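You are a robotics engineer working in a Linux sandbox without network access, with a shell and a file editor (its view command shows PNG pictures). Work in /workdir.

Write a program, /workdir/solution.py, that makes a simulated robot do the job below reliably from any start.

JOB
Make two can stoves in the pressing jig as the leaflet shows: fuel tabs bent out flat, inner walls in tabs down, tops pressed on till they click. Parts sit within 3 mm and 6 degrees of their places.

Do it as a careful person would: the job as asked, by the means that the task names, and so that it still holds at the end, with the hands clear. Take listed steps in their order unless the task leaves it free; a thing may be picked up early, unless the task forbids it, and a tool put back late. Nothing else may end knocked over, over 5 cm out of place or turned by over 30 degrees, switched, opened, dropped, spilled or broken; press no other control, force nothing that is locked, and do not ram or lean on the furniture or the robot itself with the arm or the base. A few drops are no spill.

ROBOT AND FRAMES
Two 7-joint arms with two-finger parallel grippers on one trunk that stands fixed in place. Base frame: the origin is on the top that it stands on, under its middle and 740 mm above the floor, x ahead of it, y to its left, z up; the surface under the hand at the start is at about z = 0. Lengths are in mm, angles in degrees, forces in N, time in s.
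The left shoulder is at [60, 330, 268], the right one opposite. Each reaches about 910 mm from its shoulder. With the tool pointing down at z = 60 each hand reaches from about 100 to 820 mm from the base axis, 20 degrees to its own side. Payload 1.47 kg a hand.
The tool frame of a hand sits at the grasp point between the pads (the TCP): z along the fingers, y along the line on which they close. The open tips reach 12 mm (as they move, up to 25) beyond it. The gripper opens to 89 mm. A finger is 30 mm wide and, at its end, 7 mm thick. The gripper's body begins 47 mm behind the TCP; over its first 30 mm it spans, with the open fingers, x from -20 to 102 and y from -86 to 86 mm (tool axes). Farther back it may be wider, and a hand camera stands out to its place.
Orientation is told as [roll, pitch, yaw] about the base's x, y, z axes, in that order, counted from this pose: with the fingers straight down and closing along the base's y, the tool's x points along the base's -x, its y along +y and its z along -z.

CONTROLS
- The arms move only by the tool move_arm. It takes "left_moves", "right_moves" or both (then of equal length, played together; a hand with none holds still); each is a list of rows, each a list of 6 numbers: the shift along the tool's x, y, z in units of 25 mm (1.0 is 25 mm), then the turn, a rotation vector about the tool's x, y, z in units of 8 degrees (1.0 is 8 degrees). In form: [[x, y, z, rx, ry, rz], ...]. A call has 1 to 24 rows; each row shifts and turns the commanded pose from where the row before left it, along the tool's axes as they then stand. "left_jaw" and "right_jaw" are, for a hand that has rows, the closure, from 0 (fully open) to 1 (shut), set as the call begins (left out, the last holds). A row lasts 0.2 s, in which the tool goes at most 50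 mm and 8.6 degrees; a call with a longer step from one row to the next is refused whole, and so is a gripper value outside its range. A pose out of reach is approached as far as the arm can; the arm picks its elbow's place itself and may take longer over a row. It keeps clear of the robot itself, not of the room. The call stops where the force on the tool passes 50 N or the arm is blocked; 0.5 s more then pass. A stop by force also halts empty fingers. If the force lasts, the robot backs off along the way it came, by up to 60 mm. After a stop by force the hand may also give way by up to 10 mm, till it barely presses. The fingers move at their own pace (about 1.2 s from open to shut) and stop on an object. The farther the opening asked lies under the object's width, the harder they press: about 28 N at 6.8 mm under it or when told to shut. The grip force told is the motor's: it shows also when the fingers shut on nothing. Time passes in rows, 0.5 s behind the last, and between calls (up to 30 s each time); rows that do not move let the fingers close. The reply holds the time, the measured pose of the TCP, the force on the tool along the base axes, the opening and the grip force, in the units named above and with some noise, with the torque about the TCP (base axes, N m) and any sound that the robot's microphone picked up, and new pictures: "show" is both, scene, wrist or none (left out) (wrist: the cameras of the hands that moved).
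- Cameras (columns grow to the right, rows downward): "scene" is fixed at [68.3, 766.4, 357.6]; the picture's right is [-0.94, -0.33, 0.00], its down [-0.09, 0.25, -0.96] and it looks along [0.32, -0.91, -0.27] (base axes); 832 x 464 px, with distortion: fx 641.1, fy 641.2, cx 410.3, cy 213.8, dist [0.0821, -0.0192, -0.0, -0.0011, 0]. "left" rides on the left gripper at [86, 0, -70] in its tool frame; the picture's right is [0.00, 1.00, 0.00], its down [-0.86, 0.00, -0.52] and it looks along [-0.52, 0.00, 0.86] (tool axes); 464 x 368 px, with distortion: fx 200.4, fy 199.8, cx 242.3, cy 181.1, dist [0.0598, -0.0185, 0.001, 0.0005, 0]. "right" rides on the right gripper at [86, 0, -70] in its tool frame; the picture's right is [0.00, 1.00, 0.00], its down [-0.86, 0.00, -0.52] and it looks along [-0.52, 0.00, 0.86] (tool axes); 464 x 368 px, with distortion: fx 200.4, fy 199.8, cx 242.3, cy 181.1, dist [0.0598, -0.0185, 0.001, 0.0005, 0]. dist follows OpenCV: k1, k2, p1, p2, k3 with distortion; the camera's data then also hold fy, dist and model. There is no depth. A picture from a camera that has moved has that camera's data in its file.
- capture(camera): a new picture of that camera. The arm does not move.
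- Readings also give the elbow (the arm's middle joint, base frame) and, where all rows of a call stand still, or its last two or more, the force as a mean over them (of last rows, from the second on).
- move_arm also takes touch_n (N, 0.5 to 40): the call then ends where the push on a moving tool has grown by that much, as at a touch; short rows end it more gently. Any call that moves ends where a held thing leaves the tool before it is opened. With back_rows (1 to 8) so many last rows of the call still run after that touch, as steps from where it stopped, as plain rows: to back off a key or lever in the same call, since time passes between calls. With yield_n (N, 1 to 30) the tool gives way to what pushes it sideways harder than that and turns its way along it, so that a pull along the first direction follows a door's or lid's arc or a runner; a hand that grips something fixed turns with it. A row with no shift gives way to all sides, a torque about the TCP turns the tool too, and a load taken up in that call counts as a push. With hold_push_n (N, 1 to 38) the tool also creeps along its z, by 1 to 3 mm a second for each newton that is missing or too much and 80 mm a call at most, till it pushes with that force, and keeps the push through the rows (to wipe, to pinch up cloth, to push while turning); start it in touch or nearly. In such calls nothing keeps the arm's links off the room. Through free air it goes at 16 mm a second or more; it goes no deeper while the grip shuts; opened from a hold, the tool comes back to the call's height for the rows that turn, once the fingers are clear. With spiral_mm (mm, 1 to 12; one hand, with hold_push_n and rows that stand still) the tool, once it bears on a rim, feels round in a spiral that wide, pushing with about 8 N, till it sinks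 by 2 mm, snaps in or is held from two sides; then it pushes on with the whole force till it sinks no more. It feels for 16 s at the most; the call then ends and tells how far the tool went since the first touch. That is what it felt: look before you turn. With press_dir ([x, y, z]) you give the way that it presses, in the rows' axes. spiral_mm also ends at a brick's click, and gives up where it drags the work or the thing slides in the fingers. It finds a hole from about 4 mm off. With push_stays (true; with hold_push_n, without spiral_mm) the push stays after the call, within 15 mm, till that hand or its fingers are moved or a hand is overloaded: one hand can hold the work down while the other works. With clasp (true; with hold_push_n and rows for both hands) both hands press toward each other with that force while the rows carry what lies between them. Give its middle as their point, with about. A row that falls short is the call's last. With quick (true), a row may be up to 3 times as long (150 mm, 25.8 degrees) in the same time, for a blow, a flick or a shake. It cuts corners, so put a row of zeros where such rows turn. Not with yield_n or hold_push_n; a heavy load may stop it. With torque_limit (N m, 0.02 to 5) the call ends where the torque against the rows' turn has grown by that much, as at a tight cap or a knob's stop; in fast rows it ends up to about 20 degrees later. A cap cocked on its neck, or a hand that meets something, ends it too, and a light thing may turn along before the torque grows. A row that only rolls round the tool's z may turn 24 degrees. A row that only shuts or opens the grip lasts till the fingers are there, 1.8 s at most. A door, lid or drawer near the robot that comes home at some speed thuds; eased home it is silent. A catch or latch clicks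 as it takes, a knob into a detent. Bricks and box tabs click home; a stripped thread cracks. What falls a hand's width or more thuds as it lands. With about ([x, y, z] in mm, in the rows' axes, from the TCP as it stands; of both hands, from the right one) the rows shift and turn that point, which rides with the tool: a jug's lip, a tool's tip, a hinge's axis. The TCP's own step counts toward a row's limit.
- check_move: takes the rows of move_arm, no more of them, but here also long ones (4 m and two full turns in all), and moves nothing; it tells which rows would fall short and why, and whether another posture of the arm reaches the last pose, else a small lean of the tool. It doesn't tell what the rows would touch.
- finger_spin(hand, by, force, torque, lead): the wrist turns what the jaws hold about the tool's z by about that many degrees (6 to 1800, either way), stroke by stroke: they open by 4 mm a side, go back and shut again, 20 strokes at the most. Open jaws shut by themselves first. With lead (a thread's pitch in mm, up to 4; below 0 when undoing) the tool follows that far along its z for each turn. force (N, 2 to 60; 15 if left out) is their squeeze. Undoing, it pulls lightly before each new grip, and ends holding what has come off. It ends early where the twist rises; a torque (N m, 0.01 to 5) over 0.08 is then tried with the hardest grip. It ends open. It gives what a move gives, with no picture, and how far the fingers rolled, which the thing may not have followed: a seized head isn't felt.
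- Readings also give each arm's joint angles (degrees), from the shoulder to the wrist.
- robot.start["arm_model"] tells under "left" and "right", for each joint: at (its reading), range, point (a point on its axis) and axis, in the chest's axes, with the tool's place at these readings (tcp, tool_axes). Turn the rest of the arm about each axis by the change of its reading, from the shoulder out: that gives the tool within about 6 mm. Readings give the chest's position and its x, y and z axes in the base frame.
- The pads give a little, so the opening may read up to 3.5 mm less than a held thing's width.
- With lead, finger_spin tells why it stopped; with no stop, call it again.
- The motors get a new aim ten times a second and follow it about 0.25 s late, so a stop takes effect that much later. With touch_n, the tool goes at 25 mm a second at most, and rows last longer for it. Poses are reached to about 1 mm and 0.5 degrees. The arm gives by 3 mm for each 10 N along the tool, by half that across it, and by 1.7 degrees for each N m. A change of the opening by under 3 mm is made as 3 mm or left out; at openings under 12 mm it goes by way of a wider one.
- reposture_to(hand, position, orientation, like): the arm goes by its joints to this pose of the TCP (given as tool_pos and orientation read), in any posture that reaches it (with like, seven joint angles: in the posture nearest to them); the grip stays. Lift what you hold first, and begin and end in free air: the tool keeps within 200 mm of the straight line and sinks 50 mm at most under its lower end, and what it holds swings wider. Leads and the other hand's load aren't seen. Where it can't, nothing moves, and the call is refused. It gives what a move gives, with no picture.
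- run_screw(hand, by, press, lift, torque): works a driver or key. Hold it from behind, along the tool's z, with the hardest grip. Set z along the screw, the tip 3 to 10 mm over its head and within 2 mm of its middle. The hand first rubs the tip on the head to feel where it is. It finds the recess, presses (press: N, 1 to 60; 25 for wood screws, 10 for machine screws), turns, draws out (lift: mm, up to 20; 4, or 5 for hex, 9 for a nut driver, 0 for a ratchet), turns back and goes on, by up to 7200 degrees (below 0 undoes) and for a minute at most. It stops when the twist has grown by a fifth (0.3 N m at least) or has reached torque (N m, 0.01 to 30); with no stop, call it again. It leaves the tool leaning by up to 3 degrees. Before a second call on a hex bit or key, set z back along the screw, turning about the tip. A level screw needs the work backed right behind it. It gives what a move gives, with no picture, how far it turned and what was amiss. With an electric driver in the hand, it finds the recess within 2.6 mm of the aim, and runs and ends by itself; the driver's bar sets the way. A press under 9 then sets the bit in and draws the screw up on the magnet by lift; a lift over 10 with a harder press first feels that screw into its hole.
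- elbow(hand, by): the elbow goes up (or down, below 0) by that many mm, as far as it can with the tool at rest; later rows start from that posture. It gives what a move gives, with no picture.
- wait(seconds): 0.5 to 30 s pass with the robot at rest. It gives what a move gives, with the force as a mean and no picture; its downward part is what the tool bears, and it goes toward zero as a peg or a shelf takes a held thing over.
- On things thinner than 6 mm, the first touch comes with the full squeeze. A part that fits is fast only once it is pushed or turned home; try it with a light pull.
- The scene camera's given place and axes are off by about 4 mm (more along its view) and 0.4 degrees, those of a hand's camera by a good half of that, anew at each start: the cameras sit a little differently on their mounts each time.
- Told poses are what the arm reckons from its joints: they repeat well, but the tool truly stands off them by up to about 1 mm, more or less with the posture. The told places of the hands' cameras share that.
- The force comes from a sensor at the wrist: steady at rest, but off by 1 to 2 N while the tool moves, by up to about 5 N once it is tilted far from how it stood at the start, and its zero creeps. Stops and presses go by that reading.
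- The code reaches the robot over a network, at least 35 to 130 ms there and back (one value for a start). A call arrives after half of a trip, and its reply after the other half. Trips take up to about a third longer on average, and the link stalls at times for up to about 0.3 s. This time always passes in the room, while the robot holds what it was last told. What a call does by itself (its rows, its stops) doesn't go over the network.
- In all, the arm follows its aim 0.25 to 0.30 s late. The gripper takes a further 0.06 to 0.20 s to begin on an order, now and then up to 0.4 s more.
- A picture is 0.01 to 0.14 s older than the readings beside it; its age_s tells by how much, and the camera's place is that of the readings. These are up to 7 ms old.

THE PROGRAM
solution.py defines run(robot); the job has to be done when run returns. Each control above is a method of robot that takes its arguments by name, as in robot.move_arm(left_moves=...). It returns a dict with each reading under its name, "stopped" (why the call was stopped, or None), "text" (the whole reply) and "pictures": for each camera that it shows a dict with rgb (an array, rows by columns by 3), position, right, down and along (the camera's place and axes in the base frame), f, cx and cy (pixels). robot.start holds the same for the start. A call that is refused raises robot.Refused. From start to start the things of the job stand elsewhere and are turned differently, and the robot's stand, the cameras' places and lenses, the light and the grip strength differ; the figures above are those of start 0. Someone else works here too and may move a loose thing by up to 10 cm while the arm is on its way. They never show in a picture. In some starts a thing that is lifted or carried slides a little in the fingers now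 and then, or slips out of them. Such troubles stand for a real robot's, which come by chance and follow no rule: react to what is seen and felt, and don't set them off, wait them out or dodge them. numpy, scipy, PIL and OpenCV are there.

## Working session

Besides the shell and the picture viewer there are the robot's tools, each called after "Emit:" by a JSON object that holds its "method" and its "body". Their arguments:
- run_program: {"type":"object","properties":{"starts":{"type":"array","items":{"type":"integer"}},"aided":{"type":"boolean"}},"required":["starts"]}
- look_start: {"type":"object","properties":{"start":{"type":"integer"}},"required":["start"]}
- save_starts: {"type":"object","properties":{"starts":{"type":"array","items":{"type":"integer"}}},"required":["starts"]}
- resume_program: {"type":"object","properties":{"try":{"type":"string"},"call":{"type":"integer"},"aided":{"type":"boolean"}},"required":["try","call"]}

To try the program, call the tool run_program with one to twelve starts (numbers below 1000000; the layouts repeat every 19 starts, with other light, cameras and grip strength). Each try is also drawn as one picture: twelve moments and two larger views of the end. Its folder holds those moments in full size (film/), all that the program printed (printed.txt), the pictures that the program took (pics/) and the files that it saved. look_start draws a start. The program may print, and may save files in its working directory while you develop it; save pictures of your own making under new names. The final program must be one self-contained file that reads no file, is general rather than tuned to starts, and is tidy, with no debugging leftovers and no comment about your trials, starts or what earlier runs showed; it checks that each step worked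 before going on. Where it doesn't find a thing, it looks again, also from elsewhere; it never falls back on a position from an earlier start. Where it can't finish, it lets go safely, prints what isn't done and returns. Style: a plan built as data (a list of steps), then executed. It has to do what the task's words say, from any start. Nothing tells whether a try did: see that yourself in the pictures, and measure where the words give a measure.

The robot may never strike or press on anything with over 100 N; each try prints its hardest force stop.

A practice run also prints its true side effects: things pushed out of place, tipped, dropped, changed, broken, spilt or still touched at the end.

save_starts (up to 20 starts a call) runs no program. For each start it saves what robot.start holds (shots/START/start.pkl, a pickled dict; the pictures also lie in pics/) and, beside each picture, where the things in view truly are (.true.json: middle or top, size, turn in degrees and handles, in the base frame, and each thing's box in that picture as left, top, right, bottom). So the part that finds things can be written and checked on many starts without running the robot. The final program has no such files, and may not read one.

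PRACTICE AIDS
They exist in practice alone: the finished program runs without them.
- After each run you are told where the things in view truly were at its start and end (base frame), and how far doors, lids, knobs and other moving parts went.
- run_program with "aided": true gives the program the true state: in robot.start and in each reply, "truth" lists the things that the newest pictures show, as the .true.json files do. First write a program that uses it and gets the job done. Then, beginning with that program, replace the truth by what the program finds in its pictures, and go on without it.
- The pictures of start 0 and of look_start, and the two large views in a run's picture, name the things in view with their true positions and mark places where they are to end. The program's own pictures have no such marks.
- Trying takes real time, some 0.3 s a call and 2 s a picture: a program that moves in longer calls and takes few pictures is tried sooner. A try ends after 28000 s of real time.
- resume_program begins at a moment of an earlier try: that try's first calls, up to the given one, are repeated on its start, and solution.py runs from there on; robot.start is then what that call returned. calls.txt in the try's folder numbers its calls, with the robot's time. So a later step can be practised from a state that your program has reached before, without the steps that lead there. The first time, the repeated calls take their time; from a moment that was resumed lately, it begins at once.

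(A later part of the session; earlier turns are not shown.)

```bash
cd /workdir/dev && cat src/e_cell.py src/g_steps.py
```

```text
class Cell:
    """The robot, and what it knows of the jig and the parts."""

    def __init__(self, robot):
        self.robot, self.readings = robot, robot.start
        self.arms = [Arm(self, "left"), Arm(self, "right")]
        self.jig, self.parts = None, {}
        self.jig_in_doubt, self.parts_in_doubt = True, False
        self.clicks = self.surveys = 0
        self.random = np.random.default_rng(0)

    def call(self, control, **arguments):
        try:
            reply = getattr(self.robot, control)(**arguments)
        except self.robot.Refused as refusal:
            raise NoWay(f"the robot refused a move: {refusal}") from refusal
        if "left_tool_pos" in reply:
            self.readings = reply
        self.parts_in_doubt |= bool(reply.get("stopped"))
        self.clicks += any(sound in str(reply.get("heard")) for sound in ("snap", "click"))
        for arm in self.arms:
            if arm.held:
                arm.follow_hold()
        return reply

    def other(self, arm):
        return self.arms[arm is self.arms[0]]

    def make_way(self, arm):
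        if not self.other(arm).held:
            self.other(arm).park()

    def distance(self, points, arm=None, without=None):
        """How far points are from everything known, save the given arm and part."""
        gaps = [cylinder_distance(points, np.array([x, y, 0]), UP, radius, height) for x, y, radius, height in COLUMNS]
        if arm:
            p, R = self.other(arm).pose()
            gaps.append(cylinder_distance(points, p + 25 * R[:, 2], -R[:, 2], 105, 300))
        held = [hand.held for hand in self.arms]
        gaps += [part.distance(points) for part in self.parts.values() if not (part is without or part in held or part.lost)]
        if self.jig is None:
            return np.minimum(np.min(gaps, 0), points[..., 2] - 60)
        local = (points - self.jig.middle) @ self.jig.axes
        gaps += [points[..., 2], TABLE_HALF - np.abs(points[..., 1] - self.jig.middle[1]),
                 box_distance(local, [*np.negative(BOARD_HALF), -9], [*BOARD_HALF, BOARD_Z]),
                 box_distance(local, [*np.negative(JIG_HALF), -9], [*JIG_HALF, JIG_Z]),
                 box_distance(local, [RAIL_X, -BOARD_HALF[1], -9], [*BOARD_HALF, RAIL_Z]),
                 np.maximum((LEAFLET_X + LEAFLET_SLOPE * local[..., 2] - local[..., 0]) / np.hypot(1, LEAFLET_SLOPE),
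                            local[..., 2] - LEAFLET_Z)]
        gaps += [cylinder_distance(local, np.array([POST_X, y, 0]), UP, POST_RADIUS, POST_Z) for y in (-POST_Y, POST_Y)]
        return np.min(gaps, 0)

    def room(self, arm, p, R, outline, without=None):
        """How much room a hand with this outline has in each of these poses."""
        return self.distance(p[:, None] + outline @ np.swapaxes(R, 1, 2), arm, without).min(1)

    def free_spots(self, arm):
        """Places on the board with room all round, in this arm's easy reach and clear of the jig. The best first."""
        x, y = grid(np.arange(-110, 111, 10), np.arange(-330, 331, 10))
        spots = self.jig.point(x, y, BOARD_Z)
        ring = np.vstack([radius * heading(np.arange(0, 360, 30)) for radius in (0, 25, 50, 62)]) + 18 * UP
        blocked = np.maximum(17 - self.distance(spots[:, None] + ring), 0).sum(1)
        reach = np.linalg.norm((spots - arm.chain.points[0])[:, :2], axis=1)
        cost = blocked + np.maximum(np.abs(reach - 400) - 90, 0) / 4 + np.abs(spots[:, 1]) / 25 + 100 * (np.abs(y) < 150)
        for _ in range(6):
            best = spots[np.argmin(cost)]
            cost[np.linalg.norm(spots - best, axis=1) < 45] = np.inf
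            yield best

    def survey(self):
        """Pictures from above, from other places than the last time. Till the jig is known, of the table's middle only."""
        self.surveys += 1
        places, views = SURVEY_PLACES[self.surveys % 2], []
        places, middle = (places, self.jig.middle[1]) if self.jig else (places[1:], 0)
        for arm in self.arms:
            own, R = [], tool_axes(90 * arm.side, 15)
            for x, y in places:
                with suppress(NoWay):
                    arm.go(np.array([x, middle + y * arm.side, 340]) - R @ CAMERA_IN_TOOL, R)
                    own.append(arm.picture())
            if not own:
                raise Trouble(f"the {arm.name} camera does not get over the table")
            arm.wood_tint = np.median(np.vstack([view.tint[view.clear > 0] for view in own]), 0)
            views += own
        return views

    def find_jig(self):
        """Finds the jig in a survey, and calibrates both hand cameras on its outline."""
        self.jig = Jig.search(self.survey()) or self.jig
        if self.jig is None:
            raise Trouble("the jig is not in sight")
        for arm in self.arms[::-1]:
            own = arm.look_at(self.jig.point(0, 0, JIG_Z), 4, 185, all_round=True)
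            if len(own) < 3 or not self.refit_jig(own, (12, 8, 5, 3, 2, 2, 2), 10, calibrate=True):
                raise Trouble("the jig's outline does not fit the pictures")
        self.jig_in_doubt = False

    def refit_jig(self, views, *settings, **options):
        return self.jig.refit([view.without(self.parts.values()) for view in views], *settings, **options)

    def close_ups(self, place, count=3):
        """Pictures of a place from the hand that gets at it best, or else from the other one."""
        def fitness(arm):
            return min(len(arm.viewpoints(place, 135).p), 70) + arm.side * place[1] / 10 + 30 * (not arm.parked())

        views = []
        for arm in sorted(self.arms, key=fitness, reverse=True):
            if len(views) < 2:
                views += arm.look_at(place, count - len(views))
        if len(views) < 2:
            raise Trouble("no camera gets a good view of a place")
        return views

    def seat(self, part):
        return level(self.jig.well(part.colour), SEAT_Z[part.kind])

    def in_stove(self, part):
        return np.linalg.norm((part.middle - self.seat(part))[:2]) < 12

    def recognise(self, place):
        """Looks closely at a place, and notes the part that is there, if any."""
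        on_jig = np.all(np.abs((place - self.jig.middle) @ self.jig.axes)[:2] < JIG_HALF)
        views = self.close_ups(level(place, 50) if on_jig else place)
        for attitudes in ([UP], [-UP, *heading(np.arange(0, 360, 45))]):
            guesses = [Part(kind, None, level(place, ground + 19), frame(axis, EX + 0.3 * EY))
                       for kind in SHAPES for axis in attitudes for ground in ((WELL_Z, JIG_Z) if on_jig else (7,))]
            matches = [guess.search(views) for guess in guesses]
            best = int(np.argmax([score for score, _ in matches]))
            seen = replace(guesses[best], colour=matches[best][1], fresh=True)
            if matches[best][0] > LEAST_MATCH and seen.refit(views) > LEAST_OUTLINE:
                part = self.parts.setdefault((seen.colour, seen.kind), seen)
                part.middle, part.axes, part.lost = seen.middle, seen.axes, False
                part.flat_tabs = 3 if part.flat_tabs == 3 else 0
                part.stand_straight(views)
                if part.shape.tube:
                    part.find_tabs(views)
                return part
        return None

    def take_stock(self, wanted):
        """Searches the table until the wanted parts are found. Gives the names of those that are not."""
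        def missing():
            return [" ".join(key) for key in wanted if key not in self.parts or self.parts[key].lost]

        for thorough in (False, False, True):
            for place in likely_places(self.survey(), self.jig) if missing() else ():
                known = any(not part.lost and np.linalg.norm((part.middle - place)[:2]) < 34 for part in self.parts.values())
                if missing() and (thorough or not known):
                    self.recognise(place)
        return missing()

    def measure(self, part):
        """Measures a part where it is expected. Tells whether it is there."""
        views = self.close_ups(part.middle + 8 * UP)
        if np.linalg.norm((part.middle - self.jig.middle)[:2]) < 100:
            self.refit_jig(views)
        seen = replace(part)
        if self.in_stove(part):
            part.fresh = seen.refit(views, above=HIDDEN_Z[part.kind]) > LEAST_OUTLINE
        else:
            score, colour = seen.search(views, 4, 5)
            part.fresh = score > LEAST_MATCH and colour == part.colour and seen.refit(views) > LEAST_OUTLINE
            seen.stand_straight(views)
            if seen.shape.tube:
                seen.find_tabs(views, part.axes)
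        if part.fresh:
            part.middle, part.axes = seen.middle, seen.axes
        return part.fresh

    def find(self, colour, kind):
        """A part with its present pose, wherever it has got to. The last place to look is down in its stove."""
        part = self.parts[colour, kind]
        part.lost = part.lost or not (part.fresh or self.measure(part))
        if self.take_stock([(colour, kind)]):
            part.middle, part.axes = self.seat(part), swing(part.crown, UP) @ part.axes
            part.lost = not self.measure(part)
        if part.lost:
            raise Trouble(f"the {part} is not to be found")
        part.fresh = False
        return part


    def look_again(self):
        """Finds the loose parts anew, after a hand has met something."""
        try:
            for part in [part for part in self.parts.values() if not self.in_stove(part)]:
                part.fresh = False
                self.find(part.colour, part.kind)
        finally:
            self.parts_in_doubt = False
def survey_table(cell):
    if cell.jig_in_doubt:
        cell.find_jig()
    missing = cell.take_stock([(colour, kind) for colour in COLOURS for kind in SHAPES])
    if missing:
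        raise Trouble("not found: " + ", ".join(missing))
    for part in cell.parts.values():
        part.fresh = False


def is_seated(cell, part, lean=5.0, proud=2.5):
    off = part.middle - cell.seat(part)
    return np.linalg.norm(off[:2]) < 3 and -3 < off[2] < proud and angle_between(part.crown, UP) < lean


def bring_to_seat(cell, arm, above, inside, force):
    """Lowers the held part from one height over its seat to another. Where it catches on a rim, it tries beside."""
    part = arm.held
    carry_over(cell, arm, cell.seat(part), above + 35)
    check_aim(cell, arm)
    hold_over(arm, cell.seat(part) + (above + 15) * UP)
    for offset in [np.zeros(3), *1.4 * heading(np.arange(0, 360, 60)), *2.7 * heading(np.arange(30, 360, 60))]:
        hold_over(arm, cell.seat(part) + offset + above * UP)
        if not lower_part(arm, SEAT_Z[part.kind] + inside, force, 1.2):
            return
        arm.move(level(arm.aim[0], arm.pose()[0][2] + 4))
    raise Trouble(f"the {part} does not go into its place")


def confirm(cell, part, lean=5.0, proud=2.5):
    if not cell.measure(part) or not is_seated(cell, part, lean, proud):
        raise Trouble(f"the {part} does not sit in its place")


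def seat_bottom(cell, colour):
    bottom = stand(cell, colour, "bottom")
    if not is_seated(cell, bottom, 8, 4):
        arm = take_from_above(cell, bottom, (13, 9.5, 6.5))
        bring_to_seat(cell, arm, 14, 5, 4.0)
        lower_part(arm, SEAT_Z["bottom"] - 5, 3.0, 1.0)
        release(arm)
        confirm(cell, bottom, 8, 4)
    if not is_seated(cell, bottom, 1.8):
        press(cell, bottom.middle - (bottom.shape.height / 2 - DOME_HEIGHT) * UP, 4, drag=4.5 * unit(level(bottom.axis)))
        confirm(cell, bottom)


def turn_wall_over(cell, colour):
    stand(cell, colour, "wall").fresh = True


def bend_next_tab(cell, wall):
    """Takes the wall with a finger in line with the tab, bends the tab on an edge of the jig and sets the wall down.

    If the wall has slid too far in the fingers, it is set down unbent, to be taken afresh.
    """
    def suits(arm, p, R):
        hold = ((wall.middle - p)[:, None] @ R)[:, 0], np.swapaxes(R, 1, 2) @ wall.axes
        return np.max([Edge.of(cell.jig, side).worth(cell, arm, wall, hold) for side in (-1, 1)], 0)

    arm = take_from_above(cell, wall, (BENDING_DEPTH,), at_tab=True, later=suits)
    hold = wall.in_tool[0][None], wall.in_tool[1][None]
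    side = max((-1, 1), key=lambda side: Edge.of(cell.jig, side).worth(cell, arm, wall, hold)[0])
    for _ in range(3):
        arm.go(*Edge.of(cell.jig, side).tool_pose(arm, 3, 45, OPENING_LEAN))
        check_aim(cell, arm)
        if abs(arm.hold_depth() - BENDING_DEPTH) > 5.5 or abs(wall.in_tool[0][0]) > 7:
            return set_down(cell, arm)
        edge = Edge.of(cell.jig, side)
        flat = flatten_tab(arm, edge, open_tab(arm, edge))
        arm.move(arm.aim[0] + 30 * UP, step=10)
        if flat:
            wall.flat_tabs += 1
            return set_down(cell, arm)
    raise Trouble(f"a tab of the {wall} does not go flat")


def bend_tabs(cell, colour, count):
    """Sees to it that so many of the wall's tabs are flat. A wall that got lost half done has all done again."""
    for _ in range(8):
        wall = stand(cell, colour, "wall")
        if wall.flat_tabs >= count:
            wall.fresh = True
            return wall
        bend_next_tab(cell, wall)
    raise Trouble(f"the tabs of the {wall} are not all flat")


def insert_wall(cell, colour):
    if not cell.in_stove(cell.parts[colour, "wall"]):
        seat_bottom(cell, colour)
    wall = bend_tabs(cell, colour, 3)
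    if not is_seated(cell, wall):
        arm = take_from_above(cell, wall, (9, 6))
        bring_to_seat(cell, arm, 25, 15, 1.5)
        lower_part(arm, SEAT_Z["wall"] + 6, 1.5, 2.5)
        lower_part(arm, SEAT_Z["wall"] - 4, 2.0, 1.2)
        release(arm)
        confirm(cell, wall)


def put_top_on(cell, colour):
    if not cell.in_stove(cell.parts[colour, "top"]):
        insert_wall(cell, colour)
    top = stand(cell, colour, "top")
    cell.clicks = 0
    if not is_seated(cell, top, 10, 10):
        arm = take_from_above(cell, top, (22,))
        bring_to_seat(cell, arm, 21, 12, 3.0)
        lower_part(arm, SEAT_Z["top"] + 5, 4.0, 1.2)
        release(arm)
        top.middle = cell.seat(top) + 2 * UP
        confirm(cell, top, 10, 10)
    top.fresh = True


def press_top(cell, colour):
    top = cell.parts[colour, "top"]
    if not top.fresh and not cell.clicks:
        put_top_on(cell, colour)
    top.fresh = False
    push = press(cell, top.middle + (top.shape.height / 2 - LID_DEPTH) * UP, 42, lambda: cell.clicks)
    if not cell.clicks:
        raise Trouble(f"the {top} did not click under {push:.0f} N")
    confirm(cell, top)


def park_hands(cell):
    for arm in cell.arms:
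        arm.park()


PLAN = [("find the jig and the parts", survey_table)]
PLAN += [(f"seat the {colour} bottom in its well", seat_bottom, colour) for colour in COLOURS]
for colour in COLOURS:
    PLAN += [(f"turn the {colour} wall tabs down", turn_wall_over, colour)]
    PLAN += [(f"bend tab {number} of the {colour} wall flat", bend_tabs, colour, number) for number in (1, 2, 3)]
PLAN += [(f"put the {colour} wall into its bottom", insert_wall, colour) for colour in COLOURS]
for colour in COLOURS:
    PLAN += [(f"put the {colour} top on", put_top_on, colour), (f"press the {colour} top till it clicks", press_top, colour)]


def free_hands(cell):
    """Lifts both hands clear, and puts on the board what they hold."""
    for arm in cell.arms:
        arm.aim = arm.pose()
        arm.rise()
    for arm in cell.arms:
        if arm.held:
            set_down(cell, arm)


def carry_out(cell, words, step, *arguments):
    """Tries a step a few times, after each trouble with freed hands. Tells whether it worked."""
    for attempt in range(ATTEMPTS):
        try:
            if attempt or any(arm.held for arm in cell.arms):
                free_hands(cell)
            if cell.jig_in_doubt and cell.parts:
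                cell.find_jig()
            if cell.parts_in_doubt:
                cell.look_again()
            step(cell, *arguments)
            return True
        except Trouble as trouble:
            print(f"Trouble at '{words}': {trouble}")
    return False


def run(robot):
    cell = Cell(robot)
    for index, entry in enumerate(PLAN):
        if not carry_out(cell, *entry):
            print("Not done:", "; ".join(words for words, *_ in PLAN[index:]))
            break
    carry_out(cell, "take the hands clear", park_hands)
```

```bash
cd /workdir/dev && cat src/f_moves.py
```

```text
@dataclass
class Grips:
    """Tool poses to take a part in, each with the opening to come in with and a worth."""
    p: np.ndarray
    R: np.ndarray
    opening: np.ndarray
    worth: np.ndarray
    approach: np.ndarray


def grips_from_above(part, depths, closing=None, leans=(0,)):
    """Grips with the tips so far below the part's upper end, closing any way or the given one."""
    up = part.upper_axis
    spin, depth, gap, lean = grid(np.arange(0, 360, 15) if closing is None else (0, 180), depths, (14, 9, 6), leans)
    R = turn(up, spin) @ frame(-up, EX if closing is None else np.cross(closing, up)) @ turn(EY, lean)
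    p = part.middle + (part.shape.height / 2 - depth)[:, None] * up - reach_of_tips(part.shape.width) * R[:, :, 2]
    return Grips(p, R, part.shape.width + gap, gap - 1.5 * np.abs(depth - depths[0]) - np.abs(lean) / 3, up)


def grips_aslant(part):
    """Grips that also get at a standing part close to an arm's column."""
    return grips_from_above(part, np.array([0.6, 0.52]) * part.shape.height, leans=(0, 15, -15, 30, 42))


def grips_past_tabs(wall):
    """Grips on a wall with its tabs up. They lean if they can, so that the pads' edges pass well under two tabs."""
    attitudes = np.array([(lean, spin) for lean in (30, 20, 40) for spin in (0, -10, 10)] + [(12, 0), (6, 0), (0, 0)])
    tab, attitude, flip, length, opening = grid(range(3), range(len(attitudes)), (0, 180), (18, 13), (64, 56, 51))
    lean, spin = attitudes[attitude].T
    R = wall.axes @ tool_axes(120 * tab + spin, lean)
    past_axis = np.interp(lean, (0, 20, 40), (3.5, -1, -3.5)) - np.abs(spin) / 10
    edge = wall.middle + wall.shape.height / 2 * wall.axis + past_axis[:, None] * unit(np.cross(R[:, :, 1], -wall.axis))
    p = edge - 15 * R[:, :, 0] + (length - reach_of_tips(wall.shape.width))[:, None] * R[:, :, 2]
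    worth = length + np.minimum(opening, 60) * 1.5 - (lean - 30) ** 2 / 20 - np.abs(spin) - flip / 60
    return Grips(p, R @ turn(UP, flip), opening, worth, wall.axis)


def grips_across(part):
    """Grips on a lying part, which leave its crown free for the other hand and keep off a wall's tabs."""
    roll, past_axis, gap = grid((0, -15, 15, -30, 30), (8, 4), (24, 16, 10))
    down = frame(part.crown, -UP)[:, 0]
    R = turn(part.crown, roll) @ frame(down, -part.crown)
    p = part.middle + 9 * part.shape.tube * part.crown + (past_axis - reach_of_tips(part.shape.width))[:, None] * R[:, :, 2]
    return Grips(p, R, part.shape.width + gap, gap + 3 * past_axis - np.abs(roll) / 3, -down)


def rank_grips(cell, part, grips, later):
    """The grips that a hand gets to, as (arm, index), the best first."""
    room = np.zeros(len(grips.p))
    for opening in np.unique(grips.opening):
        some = grips.opening == opening
        outline = np.vstack([hand_points(opening), hand_points(part.shape.width)])
        room[some] = np.min([cell.room(None, grips.p[some] + back * grips.approach, grips.R[some], outline, part)
                             for back in (0, 15, 30, APPROACH)], 0)
    free = np.flatnonzero(room > 0)
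    p, R, options = grips.p[free], grips.R[free], []
    for arm in cell.arms if len(free) else ():
        before = p + APPROACH * grips.approach
        margin, q = arm.ease((arm.raised(before, R), R), (before, R), (p, R))
        worth = (grips.worth[free] + 4 * np.minimum(room[free], 8) + np.minimum(margin, 30) / 3 - arm.joint_way(q) / 60
                 + arm.side * part.middle[1] / 25 + 5 * (not arm.parked()) + (later(arm, p, R) if later else 0))
        for hand, axes in part.failed_grips:
            alike = np.abs(np.sum(R * axes, 1)).min(1) > 0.97
            worth -= (5 + 25 * alike) if hand is arm else 10 * alike
        options += [(worth[i], arm, free[i]) for i in np.flatnonzero((margin > 3) & np.isfinite(worth))]
    return [option[1:] for option in sorted(options, key=lambda option: -option[0])]


def pick_up(cell, part, grips, later=None):
    """Takes a part in the best grip, by either hand. later(arm, p, R) adds how well grips suit what follows."""
    for _ in range(8):
        options = rank_grips(cell, part, grips, later)
        if not options:
            break
        arm, i = options[0]
        part.failed_grips += ((arm, grips.R[i]),)
        try:
            arm.go(grips.p[i] + APPROACH * grips.approach, grips.R[i])
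        except NoWay:
            continue
        check_still_there(arm, part)
        arm.set_jaws(grips.opening[i])
        if not arm.settle(grips.p[i], touch=5):
            if np.linalg.norm(arm.pose()[0] - grips.p[i]) > 2.5:
                arm.move(grips.p[i] + APPROACH * grips.approach)
                raise Bump(f"the fingers met something on their way to the {part}")
            arm.move(arm.pose()[0] + grips.approach, grips.R[i])
        arm.take_hold(part)
        arm.move(arm.aim[0] + APPROACH * grips.approach, step=15, rest=2)
        part.failed_grips = ()
        return arm
    raise NoWay(f"no hand gets at the {part}")


def take_from_above(cell, part, depths, at_tab=False, later=None):
    """Takes a standing part along its axis. From an awkward place it is first moved to a free spot."""
    def take():
        return pick_up(cell, part, grips_from_above(part, depths, part.tab(part.flat_tabs) if at_tab else None), later)

    with suppress(NoWay):
        return take()
    set_down(cell, pick_up(cell, part, grips_aslant(part)))
    if angle_between(cell.find(part.colour, part.kind).crown, UP) > 45:
        raise Trouble(f"the {part} has tipped over")
    return take()


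def check_still_there(arm, part):
    seen = replace(part)
    found = seen.refit([arm.picture()], (5, 3, 2), (3, 3, 0.5, 0.5, 0.5))
    if found < 0.25 or np.linalg.norm(seen.middle - part.middle) > 6:
        raise Trouble(f"the {part} is no longer where it was")


def check_hold(arm, view):
    """Looks whether the part has slid in the fingers, and allows for that. Tells whether it was made out.

    One picture tells distance less well than direction, so a small shift along the line of sight counts less.
    """
    part, fits = arm.held, []
    for reaches, tilt in (((7, 5, 3), 4), ((7, 5, 3, 2), 0.01), ((14, 10, 7, 5, 3), 0.01)):
        seen = replace(part)
        seen.refit([view], reaches, (4, 4, 4, tilt, tilt))
        fits.append((seen.refit([view], (3, 2, 2), (2, 2, 2, 3, 3)), seen))
    found, seen = max(fits, key=lambda fit: fit[0] - 0.02 * np.linalg.norm(fit[1].middle - part.middle))
    if found > LEAST_OUTLINE:
        seen.line_up([view], part.axis, 4.5)
        ray = unit(part.middle - view.place)
        farther = (seen.middle - part.middle) @ ray
        arm.note_hold(seen.middle - 0.7 * farther * (abs(farther) < 3.5) * ray, seen.axes)
    return found > LEAST_OUTLINE


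def check_aim(cell, arm):
    """Corrects the hold and the jig's place by a last look, since the board is loose."""
    view = arm.picture()
    if not check_hold(arm, view):
        raise Trouble(f"the {arm.held} does not sit in the fingers as it should")
    if not cell.refit_jig([view], spread=1.5):
        cell.jig_in_doubt = True
        raise Trouble("the jig is no longer where it was")


def resting_axes(arm):
    """The held part's axes as it is put down: on the end away from the hand, or lying if it is held across."""
    along = arm.held.in_tool[1][2, 2]
    down = np.sign(along) * arm.held.axis if abs(along) > 0.6 else arm.pose()[1][:, 2]
    return swing(down, -UP) @ arm.held.axes


def carry_over(cell, arm, middle, height):
    """Brings the held part to a height over a place, turned about the vertical as suits the arm best."""
    part = arm.held
    p, R = arm.pose_for(middle, turn(UP, np.arange(0, 360, 15)) @ resting_axes(arm))
    margin, q = arm.ease((arm.raised(p + height * UP, R), R), (p, R))
    room = np.min([cell.room(arm, p, R, hand_points(part.shape.width + gap)) for gap in (0, 14)], 0)
    worth = np.minimum(margin, 35) + 2 * np.minimum(room, 20) - arm.joint_way(q) / 15
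    for i in np.argsort(-worth)[:8]:
        if margin[i] > 3:
            with suppress(NoWay):
                return arm.go(p[i] + height * UP, R[i])
    raise NoWay(f"the {arm.name} arm cannot bring the {part} to its place")


def hold_over(arm, middle):
    """Holds the part with its middle at a place in free air, and takes the force there as zero."""
    if not arm.settle(*arm.pose_for(middle, resting_axes(arm)), touch=5):
        raise Bump(f"the {arm.held} cannot be brought to its place")
    arm.tare()


def lower_part(arm, z, force, step=0.8):
    """Lowers the held part's middle to a height. Tells whether this force stopped it earlier."""
    return arm.feel_down(z + arm.pose()[0][2] - arm.held.middle[2], force, step)


def release(arm):
    arm.aim = arm.pose()[0], arm.aim[1]
    arm.let_go()
    arm.move(arm.aim[0] + APPROACH * UP, step=15)


def set_down(cell, arm):
    """Puts the held part on a free spot of the board."""
    part = arm.held
    height = part.shape.height / 2 if abs(resting_axes(arm)[2, 2]) > 0.9 else part.shape.width / 2 + 3
    for spot in cell.free_spots(arm):
        middle = spot + height * UP
        try:
            carry_over(cell, arm, middle, 25)
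            check_hold(arm, arm.picture())
            hold_over(arm, middle + 7 * UP)
        except (NoWay, Bump):
            continue
        if not lower_part(arm, middle[2] - 10, 2.0, 1.5):
            raise Trouble(f"the {part} did not meet the board")
        return release(arm)
    raise Trouble(f"there is no place to set the {part} down")


def hand_over(cell, giver):
    """The other hand takes the part by its crown, with its fingers across the giver's."""
    part, taker = giver.held, cell.other(giver)
    x, y, z, slope, spin, flip = grid((340, 390), (-40, 40), (210, 260, 310), (-25, 0, 25), np.arange(0, 360, 30), (-1, 1))
    middle = np.stack([x, y, z], -1).astype(float)
    toward = turn(EX, slope) @ (EY * taker.side)
    start = frame(part.crown, giver.aim[1][:, 1])
    give_p, give_R = giver.pose_for(middle, frame(toward, EX) @ turn(UP, spin) @ start.T @ part.axes)
    take_R = frame(-toward, give_R[:, :, 1] * flip[:, None])
    take_p = middle + (reach_of_tips(part.shape.width) - 0.1 * part.shape.height) * toward
    back = APPROACH * toward
    margin = np.minimum(giver.ease((give_p, give_R), (give_p - back, give_R))[0],
                        taker.ease((take_p + back, take_R), (take_p, take_R))[0])
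    room = np.minimum(*(cell.room(None, p, R, hand_points(66)) for p, R in ((give_p, give_R), (take_p, take_R))))
    worth = np.minimum(margin, 35) + np.minimum(room - 50, 0) - z / 15 + 3 * cell.random.random(len(z))
    giver.rise()
    for _ in range(20):
        i = int(np.argmax(worth))
        try:
            taker.park()
            giver.travel(give_p[i], give_R[i])
            taker.travel(take_p[i] + back[i], take_R[i])
        except NoWay:
            worth[i] = -np.inf
            worth[(z <= z[i]) & (slope == slope[i])] -= 3
            continue
        taker.set_jaws(part.shape.width + 18)
        if not taker.settle(take_p[i], touch=5):
            taker.move(take_p[i] + back[i])
            raise Trouble(f"the {part} was not where the other hand reached for it")
        in_giver, giver.held = part.in_tool, None
        try:
            taker.take_hold(part)
        except Trouble:
            giver.held, part.in_tool = part, in_giver
            taker.move(take_p[i] + back[i])
            raise
        giver.set_jaws(part.shape.width + 24)
        giver.move(give_p[i] - back[i], step=15)
        giver.park()
        return taker
    raise Trouble(f"the hands cannot meet to turn the {part} over")


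def stand(cell, colour, kind):
    """Finds a part, and sees to it that it stands with its crown up."""
    part = cell.find(colour, kind)
    lean = angle_between(part.crown, UP)
    if lean > 45:
        grips = grips_across(part) if lean < 135 else grips_past_tabs(part) if part.shape.tube else grips_aslant(part)
        set_down(cell, hand_over(cell, pick_up(cell, part, grips)))
        if angle_between(cell.find(colour, kind).crown, UP) > 45:
            raise Trouble(f"the {part} does not stand the right way up")
    return part


@dataclass
class Edge:
    """The middle of one of the jig's long edges, where a tab is bent."""
    point: np.ndarray
    inward: np.ndarray

    @classmethod
    def of(cls, jig, side):
        return cls(jig.point(side * JIG_HALF[0], 0, JIG_Z), -side * jig.axes[:, 0])

    def wall_pose(self, wall, over, up, lean):
        """The wall's pose, leaning away from the jig, with its rim at the next tab so far over the edge and above it."""
        tilt = turn(np.cross(self.inward, UP), lean)
        axis, outward = tilt @ -UP, tilt @ self.inward
        middle = self.point + over * self.inward + up * UP - (axis * wall.shape.height + outward * wall.shape.width) / 2
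        return middle, frame(axis, outward) @ turn(UP, -120 * wall.flat_tabs)

    def tool_pose(self, arm, over, up, lean=FLATTENING_LEAN):
        return arm.pose_for(*self.wall_pose(arm.held, over, up, lean))

    def offset(self, arm, lean=FLATTENING_LEAN):
        """How far the held wall's rim stands over the edge and above it, by reckoning."""
        return np.array([self.inward, UP]) @ (arm.pose()[0] - self.tool_pose(arm, 0, 0, lean)[0])

    def worth(self, cell, arm, wall, in_tool):
        """How well an arm works here with a wall in each of these holds.

        At the far edge the loaded arm springs back toward the jig, so that the edge does not skip the tab.
        """
        poses = []
        for over, up, lean in ((3, 70, OPENING_LEAN), (0, -6, OPENING_LEAN), (-2, -7, FLATTENING_LEAN)):
            middle, axes = self.wall_pose(wall, over, up, lean)
            R = axes @ np.swapaxes(in_tool[1], 1, 2)
            poses.append((middle - (R @ in_tool[0][..., None])[..., 0], R))
        margin = arm.ease(*poses)[0]
        room = np.min([cell.room(None, p + 12 * UP, R, hand_points(wall.shape.width), wall) for p, R in poses], 0)
        return np.where((margin > 5) & (room > 4), np.minimum(margin, 30) / 2 + 40 * (self.inward[0] < 0), -np.inf)


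def touch_with_rim(arm, edge, over, lean=FLATTENING_LEAN):
    """Lowers the wall till its rim meets the jig. Gives the height at which it does, by reckoning."""
    arm.move(*edge.tool_pose(arm, over, 12, lean))
    arm.settle(*edge.tool_pose(arm, over, 4 if lean > 0 else 2.5, lean))
    arm.tare()
    if arm.pose()[0][2] > arm.aim[0][2] + 1 or not arm.feel_down(edge.tool_pose(arm, over, -5, lean)[0][2], 1.5, 1.2):
        raise Trouble("the wall's rim did not meet the jig where it should")
    return edge.offset(arm, lean)[1]


def open_tab(arm, edge):
    """Pushes the leaning wall down till the edge slides off its rim onto the tab and bends it half way.

    Gives how far the rim then stands over the edge by reckoning, where in truth it has just cleared it.
    """
    touch_with_rim(arm, edge, 3.5, OPENING_LEAN)
    first_touch = arm.pose()[0]
    for count in range(45):
        force, push = arm.force(), min(8.5 + 0.3 * max(count - 12, 0), 16)
        sunk, over = (arm.pose()[0] - first_touch) @ arm.held.axis, edge.offset(arm, OPENING_LEAN)[0]
        if sunk > 4.0:
            arm.move(*edge.tool_pose(arm, over - 1, 12, OPENING_LEAN), step=6)
            return over
        if abs(over) > 7:
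            break
        down = np.clip((push - force[2]) * 0.35, -1, 1.5 if sunk < 1.5 else 0.8)
        out = np.clip((-force @ edge.inward - (0.2 if sunk < 1.5 else 1.0)) * 0.4, -0.7, 0.7)
        arm.nudge(-down * UP - out * edge.inward)
    raise Trouble("the jig's edge did not catch the tab")


def press_tab(arm, edge, over, rim):
    """Lowers the upright wall along the jig's side till the opened tab lies flat on the jig's top.

    Gives the height that the rim got down to by reckoning, or None if the tab was not met.
    """
    arm.move(*edge.tool_pose(arm, over + 8, rim + 2))
    arm.settle(*edge.tool_pose(arm, over, rim + 1.5))
    arm.nudge(-3 * UP)
    for _ in range(8):
        if -arm.force() @ edge.inward > 1.0 or arm.force()[2] > 2.5:
            break
        arm.nudge(0.8 * edge.inward)
    depth, bending = rim - edge.offset(arm)[1], 6.0
    for _ in range(24):
        force, before = arm.force(), depth
        if depth > 6.5 or force[2] > (7 if depth < 1.2 else 14 if depth < 5.2 else bending + 3.5):
            break
        against_side = -force @ edge.inward
        arm.nudge(0.4 * (int(against_side < 1.0) - int(against_side > 3.0)) * edge.inward - 0.8 * UP)
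        depth = rim - edge.offset(arm)[1]
        if before + 0.4 < depth < 5.4 and force[2] > 2:
            bending = arm.force()[2]
    push = arm.force()[2]
    arm.move(*edge.tool_pose(arm, edge.offset(arm)[0] - 1.5, 12), step=6)
    return rim - depth if push > 3 and depth > 1.2 else None


def flatten_tab(arm, edge, over):
    """Presses the opened tab. Tells whether it lies flat, which shows in how far the rim gets below the jig's top."""
    rim = touch_with_rim(arm, edge, over + 6)
    over += rim * np.sin(np.radians(OPENING_LEAN)) - 2.0
    for _ in range(3):
        lowest, rim_before = press_tab(arm, edge, over, rim), rim
        if lowest is None or rim - lowest < 4:
            break
        rim = touch_with_rim(arm, edge, over + 8)
        if min(rim, rim_before) - lowest > 5.3:
            return True
    return False


def press(cell, place, most, done=lambda: False, drag=None):
    """Presses on a place with the shut fingers, till done() or up to a force, and then drags it if asked to."""
    arm = max(cell.arms, key=lambda arm: arm.side * place[1])
    R = tool_axes(np.arange(0, 360, 15))
    p = np.tile(place + reach_of_tips(0) * UP, (len(R), 1))
    margin, q = arm.ease((arm.raised(p, R), R), (p, R))
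    best = np.argmax(np.minimum(margin, 40) - arm.joint_way(q) / 15 + cell.random.random(len(R)))
    arm.go(p[best] + APPROACH * UP, R[best])
    arm.set_jaws(0)
    if not arm.settle(p[best] + 4 * UP, touch=4):
        arm.move(arm.aim[0] + 3 * UP, rest=2)
    arm.tare()
    for _ in range(60):
        force = arm.force()
        if done() or force[2] > most or arm.pose()[0][2] < p[best, 2] - 8:
            break
        arm.nudge(give_way(force) - (0.0 if np.linalg.norm(force[:2]) > 3 else 1.0) * UP)
    push = arm.force()[2]
    if drag is not None:
        arm.nudge(drag)
    while arm.force()[2] > 4 and arm.aim[0][2] < p[best, 2] + 15:
        arm.nudge(give_way(arm.force()) + 2 * UP)
    arm.move(arm.aim[0] + APPROACH * UP, step=12)
    return push
```

```bash
cd /workdir/dev && cat hooks.py off.py ed.py rep.sh build.sh; cat mkinject.py; ls; ls ../runs | tail -30
```

```text
# ---- dev hooks ----
import pickle, time, sys, traceback
np.set_printoptions(precision=1, suppress=True, linewidth=200)
T0=time.time(); LOG=open('log.txt','w',buffering=1); DEV={'truth':{},'views':[],'n':0,'step':'','cell':None,'fresh':set()}
def L(*a): print(f"[{DEV['n']}]",*a,file=LOG)
NAME={'bottom':'can bottom','top':'can top','wall':'inner wall'}
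def tru(part): return DEV['truth'].get(f'{part.colour} {NAME[part.kind]}')
def tabs(part): return [t['now'] for n,t in sorted(DEV['truth'].items()) if part.colour in n and 'tab' in n] if part.kind=='wall' else ''
def cmp(part):
    t=tru(part)
    s=f"{part} at {part.middle} tilt {angle_between(part.axis,UP):.1f}"
    if not t: return s
    s+=f" | err {part.middle-t['centre']} true tilt {t['tilt']}"+('' if t['name'] in DEV['fresh'] else ' STALE')
    if part.kind=='wall' and abs(part.axis[2])>.8: s+=f" az err {(bearing(part.axes[:,0])-t['yaw']+98.6*np.sign(part.axis[2])+60)%120-60:.0f} tabs {tabs(part)}"
    return s
def wrap(owner,name):
    def deco(f):
        if owner is None: old=globals()[name]; globals()[name]=lambda *a,**k:f(old,*a,**k)
        else: old=getattr(owner,name); setattr(owner,name,lambda *a,**k:f(old,*a,**k))
    return deco
class Spy:
    def __init__(s,r): s.r=r; s.start=r.start; s.Refused=r.Refused
    def __getattr__(s,name):
        def f(**kw):
            try: rep=getattr(s.r,name)(**kw)
            except s.Refused as e: L('REFUSED',name,kw.get('hand'),np.array(kw.get('position',0)),np.array(kw.get('like',0)),e); raise
            DEV['n']+=1
            if rep.get('truth'):
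                DEV['fresh']={t['name'] for t in rep['truth']}
                held=[f'{a.held.colour} {NAME[a.held.kind]}' for a in DEV['cell'].arms if a.held] if DEV['cell'] else []
                for t in rep['truth']:
                    o=DEV['truth'].get(t['name']); t['n']=DEV['n']; t['held']=t['name'] in held
                    if o and 'centre' in t and 'tab' not in t['name'] and not t['held'] and not o['held'] and np.linalg.norm(np.subtract(t['centre'],o['centre']))>5: L('MOVED',t['name'],'since',o['n'],o['centre'],t['centre'],'tilt',t.get('tilt'))
                    DEV['truth'][t['name']]=t
            if rep.get('stopped'): L('STOP',name,rep['stopped'][:75],[(rep[h+'_tool_pos'],rep[h+'_orientation'],rep[h+'_contact_force']) for h in('left','right') if h+'_moves' in kw or kw.get('hand')==h])
            if rep.get('heard'): L('HEARD',rep['heard'])
            return rep
        return f
@wrap(View,'__init__')
def _(old,s,pic,arm,pose,opening):
    old(s,pic,arm,pose,opening); c=arm.cell; s.n=DEV['n']
    DEV['views'].append({'n':DEV['n'],'jpg':cv2.imencode('.png',pic['rgb'])[1],'pic':{k:v for k,v in pic.items() if k!='rgb'},'arm':arm.name,'pose':pose,'opening':opening,'step':DEV['step'],'truth':dict(DEV['truth']),'fresh':DEV['fresh'],
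      'mount':arm.mount_error,'wood':arm.wood_tint,'jig':c.jig and (c.jig.middle,c.jig.yaw,c.jig.green_side),'held':arm.held and str(arm.held),'parts':{k:dict(vars(p),failed_grips=()) for k,p in c.parts.items()}})
@wrap(Cell,'__init__')
def _(old,s,r): old(s,r); DEV['cell']=s
@wrap(Jig,'refit')
def _(old,s,views,*a,**k):
    m=s.middle; r=old(s,views,*a,**k); t=DEV['truth'].get('pressing jig')
    L('jig',r,len(views),views[0].arm.name,'shift',(s.middle-m)[:2],'err',t and (s.middle-t['centre'])[:2],f'yaw {s.yaw:.2f}',views[0].arm.mount_error if k.get('calibrate') else ''); return r
@wrap(Part,'refit')
def _(old,s,views,*a,**k):
    r=old(s,views,*a,**k)
    if not(a and a[0]==(3,2,2)): L(f'  refit {len(views)} found {r:.2f}',cmp(s))
    return r
@wrap(Cell,'recognise')
def _(old,s,place): r=old(s,place); L('recognise',place,r and cmp(r)); return r
@wrap(Cell,'measure')
def _(old,s,p):
    r=old(s,p); L('measure',bool(r),cmp(p)); return r
@wrap(Cell,'look_again')
def _(old,s): L('LOOKAGAIN'); return old(s)
@wrap(Cell,'survey')
def _(old,s): L('SURVEY'); return old(s)
@wrap(Arm,'take_hold')
def _(old,s,p): old(s,p); tru(p) and tru(p).update(held=True); L('hold',s.name,str(p),s.opening(),'rpy',tool_angles(s.aim[1]),p.in_tool[0],s.reading('joint angles'))
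@wrap(Arm,'nudge')
def _(old,s,sh):
    at,f=old(s,sh); L('   nudge',sh,'at',at,'F',f,'M',(s.reading('moment')*1000).round(),s.held and s.held.middle); return at,f
@wrap(None,'check_hold')
def _(old,arm,view):
    a=arm.held.in_tool; v=old(arm,view); v or L('HOLD UNSEEN'); b=arm.held.in_tool
    if np.linalg.norm(a[0]-b[0])>1.6 or angle_between(a[1][:,2],b[1][:,2])>1: L('SLID',b[0]-a[0],f'{angle_between(a[1][:,2],b[1][:,2]):.1f}deg',cmp(arm.held))
    return v
@wrap(None,'open_tab')
def _(old,arm,e): r=old(arm,e); L(f'over {r:.1f}'); return r
@wrap(None,'press')
def _(old,*a,**k): r=old(*a,**k); L(f'pressed {r:.1f}'); return r
@wrap(None,'press_tab')
def _(old,arm,e,over,rim): r=old(arm,e,over,rim); L(f'press_tab over {over:.1f} rim {rim:.1f} depth {rim-(99 if r is None else r):.1f}'); return r
@wrap(None,'touch_with_rim')
def _(old,*a): r=old(*a); L(f'rim {r:.1f}'); return r
@wrap(None,'hold_over')
def _(old,arm,m): old(arm,m); L('held over',arm.held.middle,'last seen',tru(arm.held) and tru(arm.held)['centre'])
@wrap(Arm,'picture')
def _(old,s):
    v=old(s)
    if s.held: L('pic with',cmp(s.held))
    return v
def _step(words,f):
    def g(cell,*a):
        DEV['step']=words; L('=====',words,cell.readings['clock'])
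        try: return f(cell,*a)
        except Trouble as e: L('TROUBLE',e); raise
    return g
PLAN=[(w,_step(w,f),*a) for w,f,*a in PLAN]
@wrap(None,'run')
def _(old,robot):
    try: old(Spy(robot))
    except Exception: L(traceback.format_exc()); raise
    finally: pickle.dump(DEV['views'],open('views.pkl','wb')); L('END',time.process_time(),time.time()-T0)
"""offline: rebuild a Cell from a run's views.pkl"""
import sys; sys.path.insert(0,"/workdir/dev")
import glob,pickle,numpy as np,fake
np.set_printoptions(precision=1,suppress=True,linewidth=200)
for f in sorted(glob.glob('/workdir/dev/src/*.py')): exec(open(f).read())
def load(run): return pickle.load(open(glob.glob(f'/workdir/runs/{run}*/views.pkl')[0],'rb'))
def cell_at(v,start):
    c=Cell(fake.Fake(start%19,globals()))
    c.jig=Jig(*v['jig']); c.parts={k:Part(**d) for k,d in v['parts'].items()}
    return c
def view_of(v,c):
    a=c.arms[v['arm']=='right']; a.mount_error=v['mount']; a.wood_tint=v['wood']
    return View(dict(v['pic'],rgb=cv2.imdecode(v['jpg'],1)),a,v['pose'],v['opening'])
def overlay(v,view,parts,sc=4,box=None):
    im=cv2.resize(cv2.imdecode(v['jpg'],1),None,fx=sc,fy=sc,interpolation=cv2.INTER_CUBIC)
    for p,col in parts:
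        pts=p.outline(view,np.zeros(5))[0]; uv=(view.project(p.middle+pts@p.axes.T)+.5)*sc
        for u in uv: cv2.circle(im,(int(u[0]),int(u[1])),1,col,-1)
    u=((view.project(parts[0][0].middle)+.5)*sc).astype(int); h=box or 75*sc
    return cv2.getRectSubPix(im,(2*h,2*h),(float(u[0]),float(u[1])))
def sub(f,a,b,n=1):
    f='/workdir/dev/'+f; s=open(f).read(); assert s.count(a)>=1,(f,a); open(f,'w').write(s.replace(a,b,n))
def cut(f,start,end,new):
    f='/workdir/dev/'+f; s=open(f).read(); i=s.index(start); j=s.index(end,i+1) if end else len(s); open(f,'w').write(s[:i]+new+s[j:])
#!/bin/bash
# short report of runs matching $1
for d in /workdir/runs/$1*; do echo "## $(basename $d)"; grep -E "TROUBLE|MOVED|REFUSED|STOP|SLID|HEARD|Traceback|Error|END|SURVEY|INJECTED|UNSEEN|LOOKAGAIN|measure False|pressed" $d/log.txt | cut -c1-${2:-170}; done
#!/bin/bash
cd /workdir/dev
python3 - "$@" <<'P'
import sys,glob
parts=[open(f).read().strip('\n') for f in sorted(glob.glob('src/*.py'))+sys.argv[1:]]
open('../solution.py','w').write('\n\n\n'.join(parts)+'\n')
P
python3 -m py_compile ../solution.py && wc -l ../solution.py
"""usage: mkinject.py "{start:[(step words, nth hold, calls after)]}" -> inject.py (dev-only recovery test)"""
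import sys,pickle
plan=eval(sys.argv[1]); d={}
for n,l in plan.items():
    s=pickle.load(open(f'/workdir/shots/{n}/start.pkl','rb')); d[tuple(round(x) for x in s['left_tool_pos'])]=l
open('/workdir/dev/inject.py','w').write(f'''INJECT={d!r}
DEV['holds']={{}}; DEV['due']=None
@wrap(Arm,'take_hold')
def _(old,s,p):
    old(s,p); w=DEV['step']; DEV['holds'][w]=DEV['holds'].get(w,0)+1
    plan=[l for k,l in INJECT.items() if np.linalg.norm(np.subtract(k,s.cell.robot.start['left_tool_pos']))<2.5]
    for words,nth,k in plan[0] if plan else []:
        if words in w and nth==DEV['holds'][w]: DEV['due']=[s,k]
@wrap(Cell,'call')
def _(old,s,control,**kw):
    rep=old(s,control,**kw); d=DEV['due']
    if d and d[0].held and (kw.get('hand')==d[0].name or d[0].name+'_moves' in kw):
        d[1]-=1
        if d[1]<=0:
            a=d[0]; DEV['due']=None; L('INJECTED DROP',a.held,a.held.middle); w=a.held.shape.width
            s.robot.move_arm(**{{a.name+'_moves':[[0.]*6],a.name+'_jaw':1-(w+16)/89}})
            return old(s,'move_arm',**{{a.name+'_moves':[[0.]*6],a.name+'_jaw':1-(w-15)/89}})
    return rep
''')
build.sh
cam.py
col_harness.py
cover.py
data.py
e1.py
e10.py
e11.py
e12.py
e13.py
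e14.py
e15.py
e16.py
e2.py
e3.py
e4.py
e5.py
e6.py
e7.py
e8.py
e9.py
ed.py
fake.py
hooks.py
inject.py
kin.py
last.sh
mk.sh
mkinject.py
model.py
mont.py
off.py
ramp.py
rep.sh
src
src_029
src_031
src_032
tr.py
vt.py
xlib.py
029_start5
030_start12
031_start2
031_start3
031_start6
031_start8
032_start10
032_start11
032_start12
032_start13
032_start14
032_start15
032_start16
032_start17
032_start18
032_start2
032_start7
032_start9
033_start0
033_start1
033_start10
033_start12
033_start13
033_start16
033_start17
033_start3
033_start4
033_start5
033_start6
033_start8
```

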